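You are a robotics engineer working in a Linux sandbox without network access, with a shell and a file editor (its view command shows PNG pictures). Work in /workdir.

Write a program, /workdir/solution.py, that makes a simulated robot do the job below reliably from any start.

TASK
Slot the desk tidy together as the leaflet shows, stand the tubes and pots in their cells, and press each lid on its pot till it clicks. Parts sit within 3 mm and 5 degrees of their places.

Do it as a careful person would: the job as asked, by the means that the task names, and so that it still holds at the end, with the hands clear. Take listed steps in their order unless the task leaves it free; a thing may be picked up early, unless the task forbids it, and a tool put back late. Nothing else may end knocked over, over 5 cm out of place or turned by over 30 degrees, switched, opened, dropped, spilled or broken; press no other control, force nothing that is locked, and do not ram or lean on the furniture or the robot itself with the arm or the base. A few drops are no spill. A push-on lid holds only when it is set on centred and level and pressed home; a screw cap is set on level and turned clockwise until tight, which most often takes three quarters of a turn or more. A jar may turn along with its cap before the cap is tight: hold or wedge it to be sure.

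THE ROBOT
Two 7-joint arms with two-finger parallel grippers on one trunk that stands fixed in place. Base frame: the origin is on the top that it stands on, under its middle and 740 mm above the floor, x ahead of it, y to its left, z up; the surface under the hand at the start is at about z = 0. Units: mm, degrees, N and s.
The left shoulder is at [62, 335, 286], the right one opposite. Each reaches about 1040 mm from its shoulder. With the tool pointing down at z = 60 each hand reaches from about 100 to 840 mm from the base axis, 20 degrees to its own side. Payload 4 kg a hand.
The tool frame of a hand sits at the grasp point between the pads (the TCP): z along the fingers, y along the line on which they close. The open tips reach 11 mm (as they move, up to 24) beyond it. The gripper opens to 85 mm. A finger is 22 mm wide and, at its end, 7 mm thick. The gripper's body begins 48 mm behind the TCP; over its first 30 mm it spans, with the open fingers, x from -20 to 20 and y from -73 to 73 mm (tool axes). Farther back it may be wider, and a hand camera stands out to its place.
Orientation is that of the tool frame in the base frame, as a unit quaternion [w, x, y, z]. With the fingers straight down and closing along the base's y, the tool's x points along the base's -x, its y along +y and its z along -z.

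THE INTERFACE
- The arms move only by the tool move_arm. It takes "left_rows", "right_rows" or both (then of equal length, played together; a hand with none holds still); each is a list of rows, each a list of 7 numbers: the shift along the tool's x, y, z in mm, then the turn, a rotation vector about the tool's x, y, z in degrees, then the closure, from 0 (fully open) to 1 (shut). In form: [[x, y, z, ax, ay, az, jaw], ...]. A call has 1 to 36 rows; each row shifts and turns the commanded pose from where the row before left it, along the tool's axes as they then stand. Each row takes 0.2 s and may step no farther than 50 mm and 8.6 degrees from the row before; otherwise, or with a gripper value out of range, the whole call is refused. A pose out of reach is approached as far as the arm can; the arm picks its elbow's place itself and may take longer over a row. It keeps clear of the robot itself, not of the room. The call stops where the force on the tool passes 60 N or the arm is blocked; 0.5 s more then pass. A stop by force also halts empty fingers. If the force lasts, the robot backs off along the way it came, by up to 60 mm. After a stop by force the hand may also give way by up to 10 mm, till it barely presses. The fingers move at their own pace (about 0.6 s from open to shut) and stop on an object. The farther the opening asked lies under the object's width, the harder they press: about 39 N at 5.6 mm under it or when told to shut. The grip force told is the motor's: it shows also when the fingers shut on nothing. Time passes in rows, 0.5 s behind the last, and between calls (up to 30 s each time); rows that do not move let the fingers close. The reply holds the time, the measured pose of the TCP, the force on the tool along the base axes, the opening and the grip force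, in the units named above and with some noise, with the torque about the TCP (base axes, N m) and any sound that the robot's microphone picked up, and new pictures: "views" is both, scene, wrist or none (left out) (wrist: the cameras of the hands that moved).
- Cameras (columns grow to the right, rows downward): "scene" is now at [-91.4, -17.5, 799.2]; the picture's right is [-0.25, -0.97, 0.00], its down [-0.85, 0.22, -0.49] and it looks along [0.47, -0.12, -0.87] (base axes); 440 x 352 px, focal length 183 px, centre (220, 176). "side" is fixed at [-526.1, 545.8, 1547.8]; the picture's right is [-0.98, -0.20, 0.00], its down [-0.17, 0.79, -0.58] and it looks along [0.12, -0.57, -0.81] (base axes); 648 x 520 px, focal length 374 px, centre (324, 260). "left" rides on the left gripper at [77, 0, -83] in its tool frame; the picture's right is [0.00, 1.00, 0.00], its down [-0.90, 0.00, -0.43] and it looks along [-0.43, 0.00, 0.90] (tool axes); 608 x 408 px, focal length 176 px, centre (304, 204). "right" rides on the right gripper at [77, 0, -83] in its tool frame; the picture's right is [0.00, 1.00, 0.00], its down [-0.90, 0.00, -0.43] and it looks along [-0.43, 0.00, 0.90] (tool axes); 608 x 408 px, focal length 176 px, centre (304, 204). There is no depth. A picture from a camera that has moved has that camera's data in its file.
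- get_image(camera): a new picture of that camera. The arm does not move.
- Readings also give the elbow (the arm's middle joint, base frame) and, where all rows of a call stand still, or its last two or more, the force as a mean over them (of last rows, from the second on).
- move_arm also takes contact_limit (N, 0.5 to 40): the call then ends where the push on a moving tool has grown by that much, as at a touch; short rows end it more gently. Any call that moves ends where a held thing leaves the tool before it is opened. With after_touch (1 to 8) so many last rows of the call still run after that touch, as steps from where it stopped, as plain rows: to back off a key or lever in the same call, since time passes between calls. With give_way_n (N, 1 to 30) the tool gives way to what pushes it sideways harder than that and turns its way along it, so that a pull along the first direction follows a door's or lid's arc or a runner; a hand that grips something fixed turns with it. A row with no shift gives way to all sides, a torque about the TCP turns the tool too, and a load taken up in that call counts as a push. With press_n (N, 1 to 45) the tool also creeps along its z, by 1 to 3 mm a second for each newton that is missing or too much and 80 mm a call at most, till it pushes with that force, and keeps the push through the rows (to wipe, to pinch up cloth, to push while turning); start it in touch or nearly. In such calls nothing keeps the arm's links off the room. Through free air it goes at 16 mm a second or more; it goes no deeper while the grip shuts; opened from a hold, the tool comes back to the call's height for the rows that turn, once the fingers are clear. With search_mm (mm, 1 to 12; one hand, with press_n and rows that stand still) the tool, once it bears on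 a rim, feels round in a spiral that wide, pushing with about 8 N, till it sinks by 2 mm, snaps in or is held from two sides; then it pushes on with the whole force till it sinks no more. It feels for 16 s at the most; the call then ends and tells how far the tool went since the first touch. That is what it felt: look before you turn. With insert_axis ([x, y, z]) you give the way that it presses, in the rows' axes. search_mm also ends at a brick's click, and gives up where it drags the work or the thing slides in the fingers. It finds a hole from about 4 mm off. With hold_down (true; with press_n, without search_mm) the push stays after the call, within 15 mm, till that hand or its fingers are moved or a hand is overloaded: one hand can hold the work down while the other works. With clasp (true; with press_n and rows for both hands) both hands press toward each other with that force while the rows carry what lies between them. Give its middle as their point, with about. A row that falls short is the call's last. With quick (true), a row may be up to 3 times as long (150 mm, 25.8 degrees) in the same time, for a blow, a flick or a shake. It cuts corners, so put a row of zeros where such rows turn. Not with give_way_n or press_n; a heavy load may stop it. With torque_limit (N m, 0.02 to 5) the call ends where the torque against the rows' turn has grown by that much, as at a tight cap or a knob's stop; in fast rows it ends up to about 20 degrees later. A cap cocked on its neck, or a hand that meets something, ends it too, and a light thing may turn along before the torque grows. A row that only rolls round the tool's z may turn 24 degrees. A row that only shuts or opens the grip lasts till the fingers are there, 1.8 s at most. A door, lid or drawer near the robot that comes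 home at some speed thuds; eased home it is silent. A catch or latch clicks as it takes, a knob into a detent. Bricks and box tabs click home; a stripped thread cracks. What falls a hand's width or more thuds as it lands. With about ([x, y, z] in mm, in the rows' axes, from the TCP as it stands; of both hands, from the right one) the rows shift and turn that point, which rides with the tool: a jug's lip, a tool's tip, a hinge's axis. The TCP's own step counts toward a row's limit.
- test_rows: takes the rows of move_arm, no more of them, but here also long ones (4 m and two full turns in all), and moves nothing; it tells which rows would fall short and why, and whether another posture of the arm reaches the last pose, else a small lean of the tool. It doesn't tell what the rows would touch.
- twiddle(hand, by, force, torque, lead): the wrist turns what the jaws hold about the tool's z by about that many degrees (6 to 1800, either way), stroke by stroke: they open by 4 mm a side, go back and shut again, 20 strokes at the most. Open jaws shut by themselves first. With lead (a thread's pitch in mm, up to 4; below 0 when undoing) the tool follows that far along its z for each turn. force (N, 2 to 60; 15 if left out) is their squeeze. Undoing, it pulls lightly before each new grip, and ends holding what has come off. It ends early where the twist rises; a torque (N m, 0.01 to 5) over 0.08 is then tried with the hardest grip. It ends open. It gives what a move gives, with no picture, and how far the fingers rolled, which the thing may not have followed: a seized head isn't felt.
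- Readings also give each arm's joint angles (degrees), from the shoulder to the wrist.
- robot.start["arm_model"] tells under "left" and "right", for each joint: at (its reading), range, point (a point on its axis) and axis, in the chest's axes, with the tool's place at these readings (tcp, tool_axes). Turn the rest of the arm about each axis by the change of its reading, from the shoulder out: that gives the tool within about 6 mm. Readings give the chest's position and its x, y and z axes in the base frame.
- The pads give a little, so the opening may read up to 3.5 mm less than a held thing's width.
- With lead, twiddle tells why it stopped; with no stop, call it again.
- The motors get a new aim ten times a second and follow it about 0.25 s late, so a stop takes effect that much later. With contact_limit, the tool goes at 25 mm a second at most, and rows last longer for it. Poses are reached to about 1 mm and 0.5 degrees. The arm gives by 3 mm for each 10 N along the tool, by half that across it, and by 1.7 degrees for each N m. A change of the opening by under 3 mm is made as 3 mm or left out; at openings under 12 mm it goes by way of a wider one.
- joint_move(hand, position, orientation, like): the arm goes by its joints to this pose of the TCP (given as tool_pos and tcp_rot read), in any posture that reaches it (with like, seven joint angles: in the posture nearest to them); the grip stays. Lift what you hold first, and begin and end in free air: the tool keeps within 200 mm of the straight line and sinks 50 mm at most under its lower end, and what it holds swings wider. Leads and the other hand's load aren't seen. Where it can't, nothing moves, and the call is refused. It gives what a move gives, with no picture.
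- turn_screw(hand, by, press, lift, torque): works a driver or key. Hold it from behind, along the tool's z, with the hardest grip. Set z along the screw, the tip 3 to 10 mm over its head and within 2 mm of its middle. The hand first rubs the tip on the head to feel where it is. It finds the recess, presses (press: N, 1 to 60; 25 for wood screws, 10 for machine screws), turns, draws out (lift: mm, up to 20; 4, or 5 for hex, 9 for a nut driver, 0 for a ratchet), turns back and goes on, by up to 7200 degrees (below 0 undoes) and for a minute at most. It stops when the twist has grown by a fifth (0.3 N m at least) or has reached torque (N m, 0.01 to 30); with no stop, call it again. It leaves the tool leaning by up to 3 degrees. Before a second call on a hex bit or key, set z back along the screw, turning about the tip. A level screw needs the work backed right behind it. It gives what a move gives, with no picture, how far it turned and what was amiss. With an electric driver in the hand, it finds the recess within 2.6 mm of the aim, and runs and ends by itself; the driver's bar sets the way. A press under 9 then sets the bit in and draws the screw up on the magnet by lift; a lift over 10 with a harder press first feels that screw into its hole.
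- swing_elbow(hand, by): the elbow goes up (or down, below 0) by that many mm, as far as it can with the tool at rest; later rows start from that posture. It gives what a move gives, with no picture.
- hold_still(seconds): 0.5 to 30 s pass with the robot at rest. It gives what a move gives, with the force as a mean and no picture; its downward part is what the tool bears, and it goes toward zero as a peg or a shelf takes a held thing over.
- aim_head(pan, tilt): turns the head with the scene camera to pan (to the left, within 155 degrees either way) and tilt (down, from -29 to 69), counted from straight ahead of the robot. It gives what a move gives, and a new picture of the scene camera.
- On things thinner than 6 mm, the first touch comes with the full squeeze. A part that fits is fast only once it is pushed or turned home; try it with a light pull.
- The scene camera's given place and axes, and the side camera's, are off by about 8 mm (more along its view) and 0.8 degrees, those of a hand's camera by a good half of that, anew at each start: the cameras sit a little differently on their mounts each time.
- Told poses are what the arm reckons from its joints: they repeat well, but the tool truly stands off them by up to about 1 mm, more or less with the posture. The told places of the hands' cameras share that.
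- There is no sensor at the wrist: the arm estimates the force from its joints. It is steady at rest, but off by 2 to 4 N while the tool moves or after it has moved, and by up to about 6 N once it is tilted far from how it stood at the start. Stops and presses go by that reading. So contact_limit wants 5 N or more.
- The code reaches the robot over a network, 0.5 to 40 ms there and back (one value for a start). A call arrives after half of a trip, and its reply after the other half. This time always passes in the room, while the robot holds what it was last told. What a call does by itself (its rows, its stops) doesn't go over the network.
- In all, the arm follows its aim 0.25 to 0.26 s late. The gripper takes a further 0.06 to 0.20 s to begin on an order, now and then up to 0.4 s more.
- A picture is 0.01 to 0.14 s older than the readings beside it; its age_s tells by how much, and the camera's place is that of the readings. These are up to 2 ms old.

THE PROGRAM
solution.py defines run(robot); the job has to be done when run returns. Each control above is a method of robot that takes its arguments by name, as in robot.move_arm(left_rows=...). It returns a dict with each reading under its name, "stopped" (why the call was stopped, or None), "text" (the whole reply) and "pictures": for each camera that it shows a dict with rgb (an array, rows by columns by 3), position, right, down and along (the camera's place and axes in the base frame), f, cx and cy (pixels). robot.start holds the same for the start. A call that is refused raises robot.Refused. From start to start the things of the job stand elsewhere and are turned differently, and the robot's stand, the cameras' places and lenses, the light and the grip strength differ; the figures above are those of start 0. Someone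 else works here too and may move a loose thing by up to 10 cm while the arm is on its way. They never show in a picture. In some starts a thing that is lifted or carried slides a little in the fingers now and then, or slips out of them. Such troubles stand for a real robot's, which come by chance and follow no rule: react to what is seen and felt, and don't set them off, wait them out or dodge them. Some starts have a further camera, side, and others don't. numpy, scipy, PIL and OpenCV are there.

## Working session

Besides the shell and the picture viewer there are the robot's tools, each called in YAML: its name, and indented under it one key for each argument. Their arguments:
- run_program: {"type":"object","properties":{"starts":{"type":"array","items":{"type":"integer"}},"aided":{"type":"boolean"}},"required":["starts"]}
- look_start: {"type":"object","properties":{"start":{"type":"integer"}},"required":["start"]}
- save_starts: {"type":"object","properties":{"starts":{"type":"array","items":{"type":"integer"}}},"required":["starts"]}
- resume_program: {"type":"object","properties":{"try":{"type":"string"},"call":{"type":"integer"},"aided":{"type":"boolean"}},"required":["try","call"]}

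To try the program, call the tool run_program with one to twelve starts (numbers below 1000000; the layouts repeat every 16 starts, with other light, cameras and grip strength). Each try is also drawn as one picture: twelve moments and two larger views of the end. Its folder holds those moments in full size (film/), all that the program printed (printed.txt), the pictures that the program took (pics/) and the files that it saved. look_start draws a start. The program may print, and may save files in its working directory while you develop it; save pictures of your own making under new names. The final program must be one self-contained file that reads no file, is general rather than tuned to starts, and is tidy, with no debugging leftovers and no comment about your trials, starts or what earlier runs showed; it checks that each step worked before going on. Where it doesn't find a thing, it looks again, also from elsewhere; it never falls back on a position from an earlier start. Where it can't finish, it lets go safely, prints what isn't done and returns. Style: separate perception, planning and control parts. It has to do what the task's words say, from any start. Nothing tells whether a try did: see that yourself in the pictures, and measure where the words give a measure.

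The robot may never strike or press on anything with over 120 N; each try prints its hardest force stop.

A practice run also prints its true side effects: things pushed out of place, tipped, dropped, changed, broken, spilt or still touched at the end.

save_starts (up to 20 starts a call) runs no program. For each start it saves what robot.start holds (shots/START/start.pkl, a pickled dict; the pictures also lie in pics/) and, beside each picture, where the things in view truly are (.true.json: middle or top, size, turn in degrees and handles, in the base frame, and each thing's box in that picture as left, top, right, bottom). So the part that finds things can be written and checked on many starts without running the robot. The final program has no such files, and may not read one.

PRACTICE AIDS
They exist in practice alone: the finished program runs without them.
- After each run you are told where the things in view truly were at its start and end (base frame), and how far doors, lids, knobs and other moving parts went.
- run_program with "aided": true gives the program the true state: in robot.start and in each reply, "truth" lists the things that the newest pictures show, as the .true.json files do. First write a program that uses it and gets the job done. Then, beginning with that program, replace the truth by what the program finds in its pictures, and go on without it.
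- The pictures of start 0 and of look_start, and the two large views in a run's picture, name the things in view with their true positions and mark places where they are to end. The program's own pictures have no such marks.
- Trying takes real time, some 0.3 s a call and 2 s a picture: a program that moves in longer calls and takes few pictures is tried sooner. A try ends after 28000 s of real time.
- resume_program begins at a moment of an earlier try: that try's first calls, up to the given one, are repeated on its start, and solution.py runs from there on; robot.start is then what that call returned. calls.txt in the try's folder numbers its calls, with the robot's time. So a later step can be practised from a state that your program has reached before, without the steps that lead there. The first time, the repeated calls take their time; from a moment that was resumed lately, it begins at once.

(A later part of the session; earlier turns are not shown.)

```bash
cd /workdir; cat dev/src/20_view.py dev/src/22_search.py dev/src/25_base.py dev/src/28_held.py
```

```text
# ======================================================================================
# Perception: pictures and the fitting of edges
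# ======================================================================================

class View:
    """A picture of a hand's camera, with the pose of the tool at which it was taken."""

    def __init__(self, picture, tool, opening, mount):
        self.rgb = np.asarray(picture["rgb"], np.float32)
        self.focal = float(picture["f"])
        self.centre = np.array([picture["cx"] - 0.5, picture["cy"] - 0.5])
        self.tool, self.opening = tool, opening
        self.remount(mount)

    def remount(self, mount):
        self.mount = mount
        self.camera = self.tool @ mount
        self.free = self._free_pixels()

    def _free_pixels(self):
        """The pixels that the hand itself does not cover."""
        covered = np.zeros(self.rgb.shape[:2], np.uint8)
        for box in gripper_boxes(self.opening):
            corners = np.array(list(itertools.product(*box.T)))
            corners[:, 2] = np.maximum(corners[:, 2], -90.0)
            pixels = self.project(corners, self.mount)
            cv2.fillConvexPoly(covered, cv2.convexHull(np.round(pixels).astype(np.int32)), 1)
        covered = cv2.dilate(covered, np.ones((7, 7), np.uint8))
        covered[:3], covered[-3:], covered[:, :3], covered[:, -3:] = 1, 1, 1, 1
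        return 1 - covered

    def project(self, points, camera=None):
        local = (camera or self.camera).local(points)
        return self.centre + self.focal * local[..., :2] / np.maximum(local[..., 2:], 1.0)

    def grain(self, points):
        """How long a stretch of a level face one pixel covers at each point."""
        way = points - self.camera.pos
        depth = np.maximum(way @ self.camera.rot[:, 2], 1.0)
        return np.sqrt(depth ** 3 / np.maximum(-way[..., 2], 1.0)) / self.focal

    def pick(self, image, pixels, method=cv2.INTER_LINEAR):
        """The image's values at any array of pixel positions."""
        pixels = np.clip(pixels, -50, 5000).astype(np.float32)
        flat = pixels.reshape(len(pixels), -1, 2)
        values = cv2.remap(image, flat[..., 0], flat[..., 1], method)
        return values.reshape(pixels.shape[:-1] + image.shape[2:])

    def sees(self, points, blockers=(), margin=1.5):
        seen = self.pick(self.free, self.project(points), cv2.INTER_NEAREST) > 0
        for blocker in blockers:
            seen &= ~blocker.hides(self.camera.pos, points, margin)
        return seen


@dataclass
class Edges:
    """Points on a thing's edges, in its own frame.

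    Across each edge, going the way of `across`, the colour mix `mix` (weights of the logarithms
    of red, green and blue) falls."""
    points: np.ndarray
    along: np.ndarray
    across: np.ndarray
    mix: np.ndarray
    label: np.ndarray

    def __add__(self, other):
        return Edges(*(np.concatenate(pair) for pair in zip(vars(self).values(), vars(other).values())))

    def __radd__(self, nothing):
        return self

    def __getitem__(self, chosen):
        return Edges(*(values[chosen] for values in vars(self).values()))

    def __len__(self):
        return len(self.points)


BRIGHTNESS = (0.3, 0.5, 0.2)
REDNESS = (1.0, -1.0, 0.0)
GREENNESS = (0.0, 1.0, 0.0)


def line_edge(start, end, across, mix=BRIGHTNESS, label=0, spacing=5.0):
    start, end = np.array(start, float), np.array(end, float)
    count = max(1, round(np.linalg.norm(end - start) / spacing))
    share = (np.arange(count)[:, None] + 0.5) / count
    return Edges(start + share * (end - start), np.tile(unit(end - start), (count, 1)),
                 np.tile(np.array(across, float), (count, 1)), np.tile(mix, (count, 1)), np.full(count, label))


def circle_edge(radius, z, outward, mix=BRIGHTNESS, label=0, count=48):
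    radial = circle(1.0, 0.0, count)
    return Edges(radius * radial + z * UP, np.cross(UP, radial), outward * radial,
                 np.tile(mix, (count, 1)), np.full(count, label))


@dataclass
class Match:
    """Where a picture shows the edge points that it could show."""
    view: View
    edges: Edges
    pixels: np.ndarray
    normals: np.ndarray
    expected: int

    def misfit(self, pose, camera=None):
        """How far each point lies outside its edge in the picture, in pixels."""
        shown = self.view.project(pose.apply(self.edges.points), camera)
        return ((shown - self.pixels) * self.normals).sum(-1)


def match_edges(view, edges, pose, reach, blockers=(), contrast=0.06):
    """Looks, up to `reach` pixels to either side of each edge point, for the steepest fall."""
    edges = edges[view.sees(pose.apply(edges.points), blockers)]
    if not len(edges):
        return Match(view, edges, np.zeros((0, 2)), np.zeros((0, 2)), 0)
    world = pose.apply(edges.points)
    pixels = view.project(world)
    along = unit(view.project(world + 0.1 * edges.along @ pose.rot.T) - pixels)
    normals = np.stack([-along[:, 1], along[:, 0]], -1)
    normals *= np.sign(((view.project(world + 0.1 * edges.across @ pose.rot.T) - pixels) * normals).sum(-1))[:, None]
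    offsets = np.arange(-reach - 1.0, reach + 1.01, 0.25)
    grid = (pixels[:, None, None] + offsets[None, :, None, None] * normals[:, None, None]
            + np.arange(-1.5, 1.6)[None, None, :, None] * along[:, None, None])
    colours = view.pick(view.rgb, grid, cv2.INTER_CUBIC).mean(2)
    scale = colours.mean(1, keepdims=True) + 12.0
    profile = (colours / scale * edges.mix[:, None]).sum(-1)
    fall = profile[:, :-6] - profile[:, 6:]
    offsets = offsets[3:-3]
    peak = (fall[:, 1:-1] >= fall[:, :-2]) & (fall[:, 1:-1] >= fall[:, 2:])
    nearness = 1.0 - 0.4 * (offsets[1:-1] / reach) ** 2
    best = (fall[:, 1:-1] * peak * nearness).argmax(1) + 1
    index = np.arange(len(best))
    before, at, after = fall[index, best - 1], fall[index, best], fall[index, best + 1]
    found = offsets[best] + 0.125 * np.clip((before - after) / np.minimum(before - 2 * at + after, -1e-9), -2, 2)
    good = peak[index, best - 1] & (at > contrast)
    return Match(view, edges[good], (pixels + found[:, None] * normals)[good], normals[good], len(edges))


@dataclass
class Fit:
    pose: Pose
    matches: list

    def share(self, *labels, within=0.9):
        """The share of the edge points in view that lie on an edge of the picture."""
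        return self.count(*labels, within=within) / max(1, sum(match.expected for match in self.matches))

    def count(self, *labels, within=0.9):
        return sum(int(((np.abs(match.misfit(self.pose)) < within)
                        & (np.isin(match.edges.label, labels) | (not labels))).sum()) for match in self.matches)


FLAT = (60.0, 60.0, 0.0, 0.0, 0.0, 30.0)


def fit_edges(views, edges, guess, slack=FLAT, reaches=(5, 3, 2), blockers=(), contrast=0.06):
    """Moves a thing from the guess till its edges lie on those of the pictures.

    `slack` tells how far it is expected to be off, along and about each of its own axes."""
    slack = np.array(slack, float)
    loose = slack > 0
    change, matches = np.zeros(loose.sum()), []

    def moved(values):
        six = np.zeros(6)
        six[loose] = values
        return guess.nudged(six)

    def misfits(values):
        pose = moved(values)
        return np.concatenate([match.misfit(pose) for match in matches] + [0.5 * values / slack[loose]])

    for reach in reaches:
        pose = moved(change)
        matches = [match_edges(view, edges(view, pose) if callable(edges) else edges, pose, reach, blockers, contrast)
                   for view in views]
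        change = least_squares(misfits, change, loss="cauchy", f_scale=reach / 4, max_nfev=25, xtol=1e-4).x
    return Fit(moved(change), matches)


class Area:
    """A grid over a part of the table."""

    def __init__(self, low, high, step=2.0):
        self.step = step
        self.x, self.y = np.meshgrid(np.arange(low[0], high[0], step), np.arange(low[1], high[1], step))

    def slopes(self, views, z, mix):
        """Which way the colour mix rises at the height z, as a mean over the views that show the place."""
        points = np.stack([self.x, self.y, np.full_like(self.x, z)], -1)
        total, seen = np.zeros((2, *self.x.shape), np.float32), np.zeros(self.x.shape, np.float32)
        for view in views:
            pixels = view.project(points)
            shown = view.pick(view.free, pixels, cv2.INTER_NEAREST) * (view.grain(points) < 5.0)
            if shown.any():
                image = cv2.GaussianBlur(view.pick(np.log(view.rgb + 12.0) @ np.float32(mix), pixels), (0, 0), 0.8)
                slope = np.array(np.gradient(image, self.step)[::-1])
                total += shown * slope / (np.hypot(*slope) + 0.025)
                seen += shown
        return total / np.maximum(seen, min(len(views), 2.0))

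    def search(self, views, edges, yaws=(0.0,), count=1, apart=20.0):
        """The places, best first, where a thing's level edges agree with the views: (score, pose) pairs."""
        kinds, kind = np.unique(np.c_[edges.points[:, 2], edges.mix], axis=0, return_inverse=True)
        slopes = [self.slopes(views, row[0], row[1:]) for row in kinds]
        radius = math.ceil(np.linalg.norm(edges.points[:, :2], axis=1).max() / self.step) + 1
        best, best_yaw = np.full(self.x.shape, -1.0), np.zeros(self.x.shape)
        for yaw in yaws:
            cells = np.round(edges.points @ about_z(yaw).T / self.step).astype(int) + radius
            across, score = edges.across @ about_z(yaw).T, 0.0
            for index, slope in enumerate(slopes):
                chosen = kind.ravel() == index
                for axis in (0, 1):
                    kernel = np.zeros((2 * radius + 1,) * 2, np.float32)
                    np.add.at(kernel, (cells[chosen, 1], cells[chosen, 0]), -across[chosen, axis] / len(edges))
                    score = score + cv2.filter2D(slope[axis], -1, kernel, borderType=cv2.BORDER_CONSTANT)
            best_yaw[score > best] = yaw
            best = np.maximum(best, score)
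        found = []
        for _ in range(count):
            at = np.unravel_index(best.argmax(), best.shape)
            found.append((float(best[at]), level(self.x[at], self.y[at], 0.0, best_yaw[at])))
            best[np.hypot(self.x - self.x[at], self.y - self.y[at]) < apart] = -1.0
        return found


def around(place, radius, step=2.0):
    return Area(place[:2] - radius, place[:2] + radius, step)


TABLE = ((-40.0, -520.0), (700.0, 440.0))


GROOVE_EDGE, SIDE_EDGE, BACK_EDGE, RED_EDGE = range(4)
GLARE = 0.3


def base_edges():
    (hu, hv), (gu, gv), z = BASE_HALF, GROOVE_HALF, BASE_TOP
    edges = sum(line_edge([u + s * gu, -gv + 5, z], [u + s * gu, gv - 5, z], [-s, 0, 0], label=GROOVE_EDGE)
                for u in GROOVES for s in (-1, 1))
    edges += sum(line_edge([s * hu, -gv + 4, z], [s * hu, hv - 4, z], [s, 0, 0], label=SIDE_EDGE) for s in (-1, 1))
    edges += line_edge([-hu + 4, hv, z], [hu - 4, hv, z], [0, 1, 0], label=BACK_EDGE, spacing=3)
    edges += sum(line_edge([u + 7, -gv, z], [u + PITCH - 7, -gv, z], [0, -1, 0], GREENNESS, RED_EDGE, 3)
                 for u in GROOVES[:-1])
    return edges + line_edge([-hu + 4, -hv, z], [hu - 4, -hv, z], [0, -1, 0], REDNESS, RED_EDGE, 3)


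BASE_EDGES = base_edges()


def calibrate(views, base):
    """The camera's true mount and the base's pose, from views of the bare base."""
    start = views[0].mount
    places = [fit_edges([view], BASE_EDGES, base, (60, 60, 8, 0, 0, 30), (7, 5, 3, 2)) for view in views]
    matches = [place.matches[0] for place in places if place.share() > 0.5]
    slack = np.array([5.0, 5.0, 8.0, 1.0, 1.0, 1.0, 50.0, 50.0, 0.1, 30.0, 1.0])

    def unpack(values):
        return start.nudged(values[:6]), base.nudged([*values[6:9], 0.0, 0.0, values[9]])

    def misfits(values):
        mount, pose = unpack(values)
        return np.concatenate([match.misfit(pose, match.view.tool @ mount) + values[10] * (match.edges.mix[:, 1] > 0)
                               for match in matches])

    values = np.zeros(11)
    for scale in (2.0, 0.5, 0.4):
        values = least_squares(lambda v: np.r_[misfits(v), 0.3 * v / slack], values, loss="soft_l1", f_scale=scale).x
        mount, pose = unpack(values)
        for view in views:
            view.remount(mount)
        matches = [match_edges(view, BASE_EDGES, pose, 2) for view in views]
    return mount, Fit(pose, matches)


def find_bare_base(view):
    """The base's pose from one view, and the share of its edges that the view bears out."""
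    plain = BASE_EDGES[BASE_EDGES.label != RED_EDGE]
    (_, guess), = Area(*TABLE, 3.0).search([view], plain, np.arange(0.0, 180.0, 3.0))
    fits = [fit_edges([view], BASE_EDGES, guess.nudged([0, 0, 0, 0, 0, yaw]), (60, 60, 10, 0, 0, 30), (3, 2, 2))
            for yaw in (0.0, 180.0)]
    return max(fits, key=lambda fit: fit.count(RED_EDGE))


def flute_pattern(view, panel, held, along):
    """The zigzag on a held panel's top edge at these places along it, free of light and shade."""
    points = np.stack(np.broadcast_arrays(np.array([-1.3, 0.0, 1.3]), along[:, None], panel.top(along)[:, None]), -1)
    pixels = view.project(held.apply(points), view.mount)
    left, middle, right = view.pick(np.log(view.rgb.mean(2) + 15.0), pixels, cv2.INTER_CUBIC).T
    pattern = np.array([left - right, 0.5 * (left + middle + right) / 3])
    pattern -= gaussian_filter1d(pattern, 12.0)
    return pattern / np.sqrt(gaussian_filter1d((pattern ** 2).sum(0), 16.0) + 0.03 ** 2)


def panel_slip(panel, held, before, now):
    """The panel's pose in the tool's frame, from how its top edge has moved since the view `before`."""
    along = np.arange(-panel.half_length - 25.0, panel.half_length + 25.0, 0.25)
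    old, new = (flute_pattern(view, panel, held, along) for view in (before, now))
    chosen = np.flatnonzero(np.abs(along) < panel.half_length + 1.0)[::3]
    eye, pivot = held.local(now.mount.pos) @ [0, 1, 1j], held.local(np.zeros(3)) @ [0, 1, 1j] - 14j
    edge = along[chosen] + 1j * panel.top(along[chosen])

    def likeness(slips):
        moved = (edge - pivot) * np.exp(1j * np.radians(slips[:, 2:])) + pivot + slips[:, :1] + 1j * slips[:, 1:2]
        ray = moved - eye
        seen_at = eye.real + ray.real * (panel.top(eye.real) - eye.imag) / (ray.imag - panel.slope * ray.real)
        return sum(np.interp(seen_at, along, b) @ a[chosen] for a, b in zip(old, new)) / len(chosen)

    slips = np.array(list(itertools.product(np.arange(-12, 12.1, 0.75), np.arange(-15, 6.1, 1.0), np.arange(-12, 12.1, 1.0))))
    fine = np.array(list(itertools.product(np.linspace(-1, 1, 9), repeat=3)))
    for _ in range(2):
        scores = likeness(slips) - 0.012 * np.linalg.norm(slips, axis=1)
        slip = slips[scores.argmax()]
        slips = slip + fine
    middle = np.array([0.0, pivot.real, pivot.imag])
    moved = Pose(middle + [0.0, slip[0], slip[1]], turn([slip[2], 0.0, 0.0])) @ level(*-middle)
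    return held @ moved, slip, likeness(slip[None])[0], likeness(np.zeros((1, 3)))[0]
```

```bash
cd /workdir; cat dev/src/35_plan.py dev/src/40_arm.py
```

```text
# ======================================================================================
# Planning
# ======================================================================================

TALLEST = BASE_TOP + max(tube.height for tube in TUBES)
LOOKING_HEIGHT = TALLEST + 40.0
COLUMN_RADIUS = 52.0
LEAFLET_FOOT, LEAFLET_SLOPE = 75.0, 1.3


def robot_outline(arms):
    """Points on the robot's post and on the columns of its arms."""
    plate = [[x, y, 115.0] for x in (-70, 0, 40, 70) for y in (-22, 0, 22)]
    pole = [circle(22.0, z, 10) + [10.0 - 0.146 * (z - 110.0), 0.0, 0.0] for z in range(110, 600, 30)]
    columns = [circle(COLUMN_RADIUS, z, 16) + [*arm.shoulder[:2], 0.0] for arm in arms for z in range(20, 380, 30)]
    return np.concatenate([plate, circle(42.0, 80.0), *pole, *columns])


def leaflet_outline(scene, free):
    """Points on the slope of the leaflets, which lean back behind the slotted panels, except at a free place."""
    rack = scene.racks[RACKS[1]]
    points = rack.apply([[LEAFLET_FOOT + back, y, LEAFLET_SLOPE * back]
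                         for back in range(0, 200, 10) for y in range(-230, 600, 15)])
    return points[np.abs(rack.local(points)[:, 1] - rack.local(free)[1]) > 45.0]


def clearance(tool, opening, points):
    """How near the hand comes to any of the points; below zero it overlaps them."""
    local = tool.local(points)
    local = local[(np.abs(local[:, :2]).max(1) < 125.0) & (local[:, 2] < 50.0)]
    boxes = np.concatenate([gripper_boxes(opening), CAMERA_AND_WRIST])
    outside = np.abs(local[:, None] - boxes.mean(1)) - np.abs(boxes[:, 1] - boxes[:, 0]) / 2
    distance = np.linalg.norm(np.maximum(outside, 0.0), axis=-1) + np.minimum(outside.max(-1), 0.0)
    return distance.min(initial=30.0)


def approach_opening(part):
    return part.width + (10.0 if isinstance(part, Panel) else 14.0)


def release_opening(part):
    return part.width + (5.0 if isinstance(part, Cup) else 7.0)


def grasps(part):
    """The ways to hold the part, cheapest first: (cost, the tool's pose in the part's frame)."""
    def hold(top, depth, heading=0.0, lean=0.0, along=0.0):
        reach = tip_reach(part.width) * math.cos(math.radians(lean)) + 7.0 * math.sin(math.radians(lean))
        return pointing_down([0.0, along, top - depth + reach], heading, lean)

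    if isinstance(part, Panel):
        ways = [(1.2 * (20.0 - depth) + 0.5 * abs(along) + 3.0 * (heading < 0), hold(part.top(along), depth, heading, 0, along))
                for depth in (20.0, 14.0) for heading in (90.0, -90.0) for along in (0.0, -12.0, 12.0, -28.0, 28.0)]
    else:
        depths = (12.0,) if isinstance(part, Lid) else (20.0, 15.0, 11.5)
        ways = [(0.4 * lean + 0.4 * (depths[0] - depth), hold(part.height, depth, 0.0, lean))
                for depth in depths for lean in (0.0, 12.0, 24.0, 34.0)]
    return sorted(ways, key=lambda way: way[0])


@dataclass
class Plan:
    """Which arm holds a part how, and how the part's frame is spun where it is taken and where it is put."""
    arm: object
    grasp: Pose
    spin_from: float
    spin_to: float
    cost: float


def spun(pose, angle):
    return pose @ level(0.0, 0.0, 0.0, angle)


def pose_cost(arm, tool, opening, points):
    """How awkward it is to come down to this pose; infinite where it can't be done."""
    low, high = arm.posture(tool), arm.posture(tool.at_height(LOOKING_HEIGHT + 60.0))
    if low is None or high is None or abs(low[6]) > 158.0:
        return math.inf
    room = clearance(tool, opening, points)
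    strain = max(0.0, 45.0 - high[3]) + max(0.0, low[3] - 130.0) + max(0.0, abs(low[6]) - 140.0)
    return 0.4 * strain + (60.0 / (room + 1.0) if room > 0.0 else 60.0 - 30.0 * room)


def obstacles(part, scene, arms):
    others = [pose.apply(other.outline()) for other, pose in scene.poses(but=[part]).items()]
    return np.concatenate([robot_outline(arms), leaflet_outline(scene, scene.poses()[part].pos), *others])


def plans(part, target, scene, arms, working):
    """The better ways to take the part to the target pose, best first."""
    points = obstacles(part, scene, arms)
    ends = [(place, opening, points[np.linalg.norm(points[:, :2] - place.pos[:2], axis=1) < 260.0])
            for place, opening in ((scene.poses()[part], approach_opening(part)), (target, release_opening(part)))]
    spins = np.array([0.0] if isinstance(part, Panel) else np.arange(0.0, 360.0, 10.0))
    found = []
    for cost, grasp in grasps(part):
        if len(found) > 3 and cost > min(plan.cost for plan in found):
            break
        for arm in arms:
            costs, rolls = [], []
            for place, opening, near in ends:
                tools = [spun(place, spin) @ grasp for spin in spins]
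                costs.append(np.array([pose_cost(arm, tool, opening, near) for tool in tools]))
                rolls.append(np.array([arm.roll(tool) for tool in tools]))
            total = (cost + 5.0 * (arm is not working) + costs[0][:, None] + costs[1]
                     + 0.01 * (np.abs(rolls[0][:, None] - rolls[1]) + np.abs(rolls[0][:, None] - arm.joints[6])))
            first, second = np.unravel_index(total.argmin(), total.shape)
            if np.isfinite(total.min()):
                found.append(Plan(arm, grasp, spins[first], spins[second], total.min()))
    return sorted(found, key=lambda plan: plan.cost)


def straight(start, goal, step=40.0, spin=None):
    """Poses along the straight way to the goal; `spin` is the turn about the vertical on the way."""
    spin = wrap(goal.heading - start.heading) if spin is None else spin
    rest = turn_vector((about_z(spin) @ start.rot).T @ goal.rot)
    count = max(1, math.ceil(max(np.linalg.norm(goal.pos - start.pos) / step, (abs(spin) + np.linalg.norm(rest)) / 8.4)))
    return [Pose(start.pos + share * (goal.pos - start.pos), about_z(share * spin) @ start.rot @ turn(share * rest))
            for share in np.arange(1, count + 1) / count]


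def kept_off(arm, tool):
    """The pose moved out from the post and the arm's own column, to where the hand can turn freely."""
    for centre, radius in ((np.zeros(2), 150.0), (arm.shoulder[:2], 210.0)):
        way = tool.pos[:2] - centre
        tool = tool.shifted(np.r_[unit(way) * max(0.0, radius - np.linalg.norm(way)), 0.0])
    return tool


def route(arm, goal, height):
    """Rows that go up to the height at least, across without overrunning the last joint, and down to the goal."""
    start, end = (pose.at_height(max(pose.pos[2], height)) for pose in (arm.aim, goal))
    spin = wrap(end.heading - start.heading)
    if abs(arm.joints[6] - arm.mirror * spin - arm.roll(end)) > 180.0:
        spin -= math.copysign(360.0, spin)
    across = [kept_off(arm, pose) for pose in straight(kept_off(arm, start), kept_off(arm, end), spin=spin)]
    poses = [arm.aim]
    for pose in [start, kept_off(arm, start), *across, end, goal]:
        step = poses[-1].inverse() @ pose
        if np.linalg.norm(step.pos) > 0.01 or np.linalg.norm(turn_vector(step.rot)) > 0.01:
            poses += straight(poses[-1], pose, 45.0)
        if (pose is start or pose is end) and abs(pose.pos[2] - (arm.aim if pose is start else goal).pos[2]) > 20.0:
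            poses.append(pose)
    return poses[1:] or [goal]


def viewpoint(arm, target, heading, lean=0.0, distance=250.0, aside=0.0):
    """A tool pose from which the camera has the target in clear view."""
    tool = pointing_down(np.zeros(3), heading, lean)
    sight = about_z(heading) @ turn([0.0, -lean - 15.0, 0.0]) @ -UP
    tool = tool.shifted(target - distance * sight - tool.rot @ CAMERA_MOUNT.pos + aside * tool.rot[:, 1])
    return kept_off(arm, tool.at_height(max(tool.pos[2], LOOKING_HEIGHT)))


def calibration_poses(arm, base):
    """Poses that show the base from all round, in the order that turns the wrist least."""
    way = bearing(base.pos - arm.shoulder)
    poses = [viewpoint(arm, base.apply(BASE_TOP * UP), way + heading, lean, distance, aside)
             for heading, lean, distance, aside in ((60, 0, 280, -60), (75, -12, 240, 60), (150, 10, 260, 60),
                                                    (170, -10, 240, -60), (240, 0, 240, 30), (300, 0, 240, -30))]
    return sorted(poses, key=arm.roll, reverse=bool(arm.joints[6] > 0))


def survey_poses(arm):
    """Two high poses that show the arm's half of the table, and one that keeps it out of the other's way."""
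    if arm.side == "left":
        return [pointing_down([250, 60, 380], 90), pointing_down([400, 150, 380], 180)], pointing_down([330, 480, 360], 170)
    return [pointing_down([400, -270, 380], 180), pointing_down([220, -170, 380], 270)], pointing_down([330, -500, 360], 190)


# ======================================================================================
# Control
# ======================================================================================

class Arm:
    """One arm: its readings, its moves and its camera."""

    def __init__(self, robot, side):
        self.robot, self.side = robot, side
        self.mirror = 1.0 if side == "left" else -1.0
        self.mount = CAMERA_MOUNT
        self.reply = robot.start
        self.aim = self.pose
        self.asked = self.opening
        joints = np.array(robot.start["arm_model"][side]["point"]) + robot.start["chest position"]
        self.shoulder = np.array([*joints[0, :2], joints[1, 2]])
        self.upper_arm = np.linalg.norm(joints[3] - joints[1])
        self.forearm = np.linalg.norm(joints[5] - joints[3])
        self.hand_length = np.linalg.norm(self.pose.pos - joints[5])

    @property
    def pose(self):
        w, x, y, z = self.reply[f"{self.side}_tcp_rot"]
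        return Pose(self.reply[f"{self.side}_tool_pos"], Rotation.from_quat([x, y, z, w]).as_matrix())

    @property
    def opening(self):
        return self.reply[f"{self.side}_opening"]

    @property
    def force(self):
        return np.array(self.reply[f"{self.side}_contact_force"])

    @property
    def joints(self):
        return np.array(self.reply[f"{self.side}_joint angles"])

    def posture(self, tool):
        """The joint angles for a pose with the fingers down and the elbow up; None out of reach."""
        wrist = tool.pos - self.hand_length * tool.rot[:, 2] - self.shoulder
        span, a, b = np.linalg.norm(wrist), self.upper_arm, self.forearm
        bend = (span ** 2 - a ** 2 - b ** 2) / (2 * a * b)
        if not -0.81 < bend < 0.97:
            return None
        elbow = math.degrees(math.acos(bend))
        lift = math.degrees(math.acos(wrist[2] / span) - math.acos((span ** 2 + a ** 2 - b ** 2) / (2 * a * span)))
        return np.array([-self.mirror * bearing(wrist), lift, 0.0, elbow, 0.0, 180.0 - lift - elbow, self.roll(tool)])

    def roll(self, tool):
        """The angle of the last joint."""
        way = bearing(tool.pos - self.hand_length * tool.rot[:, 2] - self.shoulder)
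        return wrap(180.0 + self.mirror * (way - tool.heading))

    def _rows(self, poses):
        closure = float(np.clip(1.0 - self.asked / FULL_OPENING, 0.0, 1.0))
        rows, before = [], self.aim
        for pose in poses:
            step = before.inverse() @ pose
            rows.append([*map(float, step.pos), *map(float, turn_vector(step.rot)), closure])
            before = pose
        return rows

    def follow(self, poses, **options):
        """Moves through the poses, one a row.  Returns why it stopped early, or None."""
        for first in range(0, len(poses), 36):
            part = poses[first:first + 36]
            self.reply = self.robot.move_arm(**{f"{self.side}_rows": self._rows(part)}, **options)
            way = np.linalg.norm(part[-1].pos - self.aim.pos)
            self.aim = part[-1]
            self._trust_readings(1.0 if self.reply["stopped"] or "press_n" in options else 0.7 if way > 60 else 0.3)
            if self.reply["stopped"]:
                return self.reply["stopped"]
        return None

    def _trust_readings(self, share):
        """Rows are steps from the pose last commanded, which is known only by where the tool got to."""
        off = self.aim.inverse() @ self.pose
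        six = np.r_[off.pos, turn_vector(off.rot)]
        if share == 1.0 or np.linalg.norm(six[:3]) > 6.0 or np.linalg.norm(six[3:]) > 3.0:
            self.aim = self.pose
        else:
            self.aim = self.aim.nudged(six * np.repeat([share, 0.3 * share], 3))

    def move(self, goal, step=40.0, **options):
        return self.follow(straight(self.aim, goal, step), **options)

    def settle(self, goal, within=0.5, angle=0.4, tries=4):
        """Trims the aim till the measured pose is at the goal."""
        for _ in range(tries):
            shift, twist = goal.pos - self.pose.pos, turn_vector(goal.rot @ self.pose.rot.T)
            if np.linalg.norm(shift[:2]) < within and abs(shift[2]) < 1.0 and np.abs(twist).max() < angle:
                break
            trim = np.where(np.abs(twist) < 0.8 * angle, 0.0, 0.6 * twist)
            self.move(Pose(self.aim.pos + 0.6 * shift, turn(trim) @ self.aim.rot))

    def grip(self, opening):
        self.asked = opening
        self.follow([self.aim] * 3)

    def look(self):
        self.follow([self.aim], views="wrist")
        picture = self.reply["pictures"][self.side]
        axes = np.array([picture["right"], picture["down"], picture["along"]]).T
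        tool = Pose(self.pose.pos, Rotation.from_matrix(axes @ CAMERA_MOUNT.rot.T).as_matrix())
        return View(picture, tool, self.opening, self.mount)

    def swing_to(self, goal):
        """Goes to the pose by the joints, into the posture with the elbow up."""
        x, y, z, w = Rotation.from_matrix(goal.rot).as_quat()
        self.reply = self.robot.joint_move(hand=self.side, position=goal.pos.tolist(), orientation=[w, x, y, z],
                                           like=self.posture(goal).tolist())
        self.aim = self.pose

    def travel(self, goal, height=LOOKING_HEIGHT):
        return self.follow(route(self, goal, height))
```

```bash
cd /workdir; cat dev/e9.py dev/rec.py dev/dv.py dev/build.sh dev/pr.sh
```

```text
NAME={p:p.name.replace(' tube',' pen tube').replace(' pot',' little pot' if p in POTS else ' pot') for p in PARTS}
for p in SLOPING: NAME[p]='sloping panel'
def tr(arm,name,near=None):
    T=[t for t in arm.reply.get('truth',[]) if t['name']==name]
    if near is not None: T.sort(key=lambda t:np.linalg.norm(np.array(t['centre'][:2])-near[:2]))
    return T[0] if T else None
def short(s): return s and s.split('): ')[-1][:60]
def sh(a,tag):
    r=a.reply; s=a.side
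    extra=[l[:150] for l in r['text'].split('\n') if not l.startswith(('left_','right_','time','chest','head','left joints','right joints','stopped'))]
    print(f"   {r['time']:.1f}",tag,a.pose.pos,'F',r[s+'_contact_force'],'op',a.opening,r[s+'_grasp_force'],short(r['stopped']) or '',extra or '')
def run(robot):
    arms=L,R=Arm(robot,'left'),Arm(robot,'right'); sc=Scene()
    T={t['name']:t for t in robot.start['truth']}
    y=T['low slotted panel']['centre'][1]
    sc.racks={RACKS[0]:level(355,y+212,0,-90),RACKS[1]:level(470,y,0,0)}
    for r in RACKS:
        for p in r.panels: sc.loose[p]=sc.racks[r]@r.seat(p)
    for p in TUBES+POTS+LIDS[1:]: sc.loose[p]=level(*T[NAME[p]]['centre'][:2],0)
    L.swing_to(survey_poses(L)[1]); R.swing_to(survey_poses(R)[0][0])
    for a in (R,L):
        vs=[]
        for g in survey_poses(a)[0]: a.travel(g); vs.append(a.look())
        if a is R: f=max((find_bare_base(v) for v in vs),key=lambda f:f.count()); b=T['grooved base']; sc.base=level(*b['centre'][:2],0,b['yaw'])
        vs=[]
        for g in calibration_poses(a,sc.base):
            if a.travel(g): sh(a,'cal')
            vs.append(a.look())
        a.mount,fit=calibrate(vs,sc.base); sc.base=fit.pose
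        d=CAMERA_MOUNT.inverse()@a.mount; print('mount',d.pos,turn_vector(d.rot),'base',fit.pose.pos,round(fit.pose.yaw,2),round(fit.share(),2))
        if a is R: a.travel(survey_poses(a)[1])
    w=L
    def track(a,p,grasp):
        v=a.look()
        bl=sc.solids()+[Solid((v.tool@grasp.inverse()).apply(p.corners()))]
        e=BASE_EDGES
        for q in sc.fitted:
            if q in SLOPING: e=e[~((e.label==GROOVE_EDGE)&(np.abs(e.points[:,0]-q.home.pos[0])<5))]
        f=fit_edges([v],e,sc.base,(20,20,0,0,0,10),blockers=bl)
        b=tr(a,'grooved base'); t=tr(a,NAME[p],a.pose.pos); h=(v.tool@grasp.inverse())
        print('   base',f.pose.pos[:2],round(f.pose.yaw,1),f"{f.share():.2f} {f.count()}",b and (b['centre'][:2],b['yaw']),'inhand',t and (h.local(t['centre']),round(wrap(t['yaw']-h.yaw),1) if p in SLOPING+SLOTTED else '',t['tilt']))
        if b and (np.linalg.norm(f.pose.pos[:2]-b['centre'][:2])>1.5 or abs(wrap(f.pose.yaw-b['yaw']))>1): sc.base=level(*b['centre'][:2],0,b['yaw']); print('   USE TRUTH')
        else: sc.base=f.pose
    for p in PARTS:
        if p not in sc.loose: continue
        q=plans(p,sc.base@p.home,sc,arms,w)[0]; a=q.arm
        if a is not w: w.travel(survey_poses(w)[1]); w=a
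        print(p.name,a.side,round(q.cost),q.grasp.pos,q.spin_from,q.spin_to)
        a.asked=approach_opening(p)
        g=spun(sc.loose[p],q.spin_from)@q.grasp
        if a.travel(g.at_height(LOOKING_HEIGHT)): sh(a,'travel')
        a.look(); t=tr(a,NAME[p],g.pos)
        if t and np.linalg.norm(sc.loose[p].pos[:2]-t['centre'][:2])>2: print('   MOVED',sc.loose[p].pos,t); sc.loose[p]=Pose([*t['centre'][:2],sc.loose[p].pos[2]],sc.loose[p].rot); g=spun(sc.loose[p],q.spin_from)@q.grasp; a.travel(g.at_height(LOOKING_HEIGHT))
        a.move(g.shifted(28*UP)); a.settle(g.shifted(28*UP))
        if a.move(a.aim.shifted(-28*UP),step=5,contact_limit=8): sh(a,'down')
        a.look(); a.grip(p.width-4 if isinstance(p,Cup) else 0); sh(a,'grip'); a.look()
        grasp=spun(sc.loose.pop(p),q.spin_from).inverse()@a.pose
        a.move(a.aim.shifted(15*UP),step=5)
        H=TALLEST+15+grasp.pos[2]
        def goal(dz=0,du=0,dv=0): return sc.base@spun(p.home.shifted([du,dv,dz]),q.spin_to)@grasp
        if a.travel(goal().at_height(H),H): sh(a,'carry')
        track(a,p,grasp)
        if p in SLOPING:
            s=-1 if grasp.heading>0 else 1
            def tool(du,v,z,th): return sc.base@Pose([p.home.pos[0]+du,s*v,z],turn([-s*th,0,0]))@level(0,-s*68,0)@grasp
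            for du in (0,1.5,-1.5,3,-3):
                g=tool(du,64.5,19,4); a.move(g); track(a,p,grasp); g=tool(du,64.5,18,4); a.move(g); a.settle(g,0.3); off=g.inverse()@a.aim
                st=a.move(tool(du,64.5,10,4)@off,step=2,contact_limit=6)
                if not st:
                    rows=[tool(du,64.5+k*1.1,10,4)@off for k in range(1,5)]+[tool(du,68.9+k*.2,10,4-k*4/6)@off for k in range(1,7)]+[tool(du,70.1,z,0)@off for z in(8.5,7,5.5,4,2.5)]
                    st=a.follow(rows,contact_limit=8)
                e=sc.base.local((a.pose@grasp.inverse()).pos)-p.home.pos; sh(a,f'in {du} {e}')
                if e[2]<2.5: break
                a.move(tool(du,64.5,19,4),step=4)
        else:
            up={SLOTTED[0]:66,SLOTTED[1]:53,SLOTTED[2]:40}.get(p,70 if p in TUBES else 56 if p in POTS else 14)
            for du,dv in ((0,0),(1.5,0),(-1.5,0),(0,1.5),(0,-1.5)):
                a.move(goal(up,du,dv)); track(a,p,grasp); g=goal(up,du,dv); a.move(g); a.settle(g,0.3)
                st=a.move(a.aim.shifted(-(up+4)*UP),step=4 if p not in LIDS else 2,contact_limit=8)
                e=sc.base.local((a.pose@grasp.inverse()).pos)-p.home.pos; sh(a,f'in {du},{dv} {e}')
                if p in LIDS:
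                    a.follow([a.aim]*10,press_n=28); e=sc.base.local((a.pose@grasp.inverse()).pos)-p.home.pos; sh(a,f'press {e}'); break
                if e[2]<2.5: break
                a.look()
        a.grip(release_opening(p)); sc.fitted[p]=p.home
        if a.move(a.aim.shifted(25*UP),step=8): sh(a,'up')
        a.move(a.aim.at_height(LOOKING_HEIGHT+20)); a.look()
        t=tr(a,NAME[p],a.pose.pos); b=tr(a,'grooved base')
        if t and b: print('   result',level(*b['centre'][:2],0,b['yaw']).local(t['centre'])-p.home.pos,t['tilt'],t['foot_top_z'])
    for hd in (70,160,250): a.travel(viewpoint(a,sc.base.apply([0,0,50]),bearing(sc.base.pos-a.shoulder)+hd)); a.look()
    print(a.reply['time'])


# ---- development recorder ----
import pickle as _pk, sys as _sys, time as _tm
_LOG=[]
_look=Arm.look
def _rec_look(self,*a,**k):
    v=_look(self,*a,**k)
    f=_sys._getframe(1); tags=[]
    while f and len(tags)<4: tags.append(f.f_code.co_name); f=f.f_back
    with open('views.pkl','ab') as fh:
        _pk.dump(dict(tag='<'.join(tags),side=self.side,rgb=v.rgb.astype(np.uint8),f=v.focal,tool=(v.tool.pos,v.tool.rot),opening=v.opening,
                  mount=(self.mount.pos,self.mount.rot),time=self.reply['time'],truth=self.reply.get('truth')),fh)
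    return v
Arm.look=_rec_look
np.set_printoptions(precision=2,suppress=True,linewidth=200)
def show(a,tag=''):
    r=a.reply; s=a.side
    d=a.aim.inverse()@a.pose
    extra=[l for l in r['text'].split('\n') if not l.startswith(('left_','right_','time','chest','head','left joints','right joints'))]
    print(f"{r['time']:.1f}",tag,s,a.pose.pos,'hd %.1f'%a.pose.heading,'off',d.pos,turn_vector(d.rot),'F',r[s+'_contact_force'],'T',r[s+'_wrist_torque'],'op',a.opening,r[s+'_grasp_force'],extra or '')
def resumed(robot,n=0):
    if 'arm_model' not in robot.start:
        st=_pk.load(open(f'/workdir/shots/{n}/start.pkl','rb')); print('no arm model'); robot.start['arm_model']=st['arm_model']
import sys,pickle,glob,numpy as np,cv2,types,os
sys.path.insert(0,'/workdir/dev')
src=''.join(open(f).read() for f in sorted(glob.glob('/workdir/dev/src/*.py')))
open('/tmp/sol_mod.py','w').write(src); sys.path.insert(0,'/tmp')
from sol_mod import *
from vt import save
np.set_printoptions(precision=2,suppress=True,linewidth=200)
def rundir(n):
    if isinstance(n,tuple): return sorted(glob.glob(f'/workdir/runs/{int(n[0]):03d}_start{n[1]}'))[0]
    if isinstance(n,str): return sorted(glob.glob(f'/workdir/runs/*_start{n}'))[-1]
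    return sorted(glob.glob(f'/workdir/runs/{int(n):03d}_*'))[0]
def truth(s):
    import json
    return {(t['name'] if t['name']!='sloping panel' else f"sl{i}"):t for i,t in enumerate(json.load(open(f'/workdir/shots/{s%16}/pics/000_scene.true.json'))['things'])}
def views(n,mount=None):
    out=[]
    with open(rundir(n)+'/views.pkl','rb') as fh:
        while True:
            try: d=pickle.load(fh)
            except EOFError: break
            v=View(dict(rgb=d['rgb'],f=d['f'],cx=304,cy=204),Pose(*d['tool']),d['opening'],Pose(*d['mount']))
            v.tag,v.side,v.time,v.truth=d['tag'],d['side'],d['time'],d['truth']; out.append(v)
    for s in('left','right'):
        vs=[v for v in out if v.side==s]
        for v in vs: v.remount(vs[-1].mount)
    return out
def pic(v,sc=1.5,crop=None,gain=1,pts=(),mask=False,text=None):
    im=v.rgb.copy()
    if gain!=1: im=255*(im/255)**(1/gain)
    if mask: im[v.free==0]=im[v.free==0]*[1,.6,.6]+[40,0,0]
    x0,y0,x1,y1=crop or (0,0,608,408)
    im=np.clip(cv2.resize(im[y0:y1,x0:x1],None,fx=sc,fy=sc,interpolation=cv2.INTER_CUBIC),0,255).astype(np.uint8)
    for P,col in pts:
        P=np.asarray(P,float)
        if not len(P): continue
        q=v.project(P) if P.shape[-1]==3 else P
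        for a in q.reshape(-1,2):
            if np.abs(a).max()<3000: cv2.circle(im,(int(((a[0]+.5-x0)*sc-.5)*16),int(((a[1]+.5-y0)*sc-.5)*16)),16,col,-1,cv2.LINE_AA,4)
    if text: cv2.putText(im,str(text),(3,14),0,0.5,(255,255,0),1)
    return im
def flat(v,frame,ur,vr,res=4,gain=1,grid=10):
    a=np.arange(ur[0],ur[1],1/res);b=np.arange(vr[1],vr[0],-1/res)
    P=frame.apply(np.stack(np.broadcast_arrays(a[None],b[:,None],0.),-1))
    im=np.clip(v.pick(v.rgb,v.project(P),cv2.INTER_CUBIC),0,255)
    im=(255*(im/255.)**(1/gain)).astype(np.uint8)
    if grid:
        for g in range(int(np.ceil(ur[0]/grid))*grid,int(ur[1]),grid):
            c=int((g-ur[0])*res); cv2.putText(im,str(g),(c-10,12),0,0.33,(0,255,255),1)
            for h in range(int(np.ceil(vr[0]/grid))*grid,int(vr[1]),grid):
                r=int((vr[1]-h)*res); cv2.circle(im,(c,r),1,(0,255,255),-1)
        for h in range(int(np.ceil(vr[0]/grid))*grid,int(vr[1]),grid):
            r=int((vr[1]-h)*res); cv2.putText(im,str(h),(2,r+4),0,0.33,(0,255,255),1)
    return im
#!/bin/bash
cd /workdir; cat dev/src/*.py "$@" > solution.py; python3 -c "import ast;ast.parse(open('solution.py').read())" && wc -l solution.py
sed -E 's/the force on the tool changed by as much as was asked; the c/TOUCH/; s/array//; s/ +/ /g; s/\[ /[/g; s/ \]/]/g' /workdir/runs/$1/printed.txt
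```

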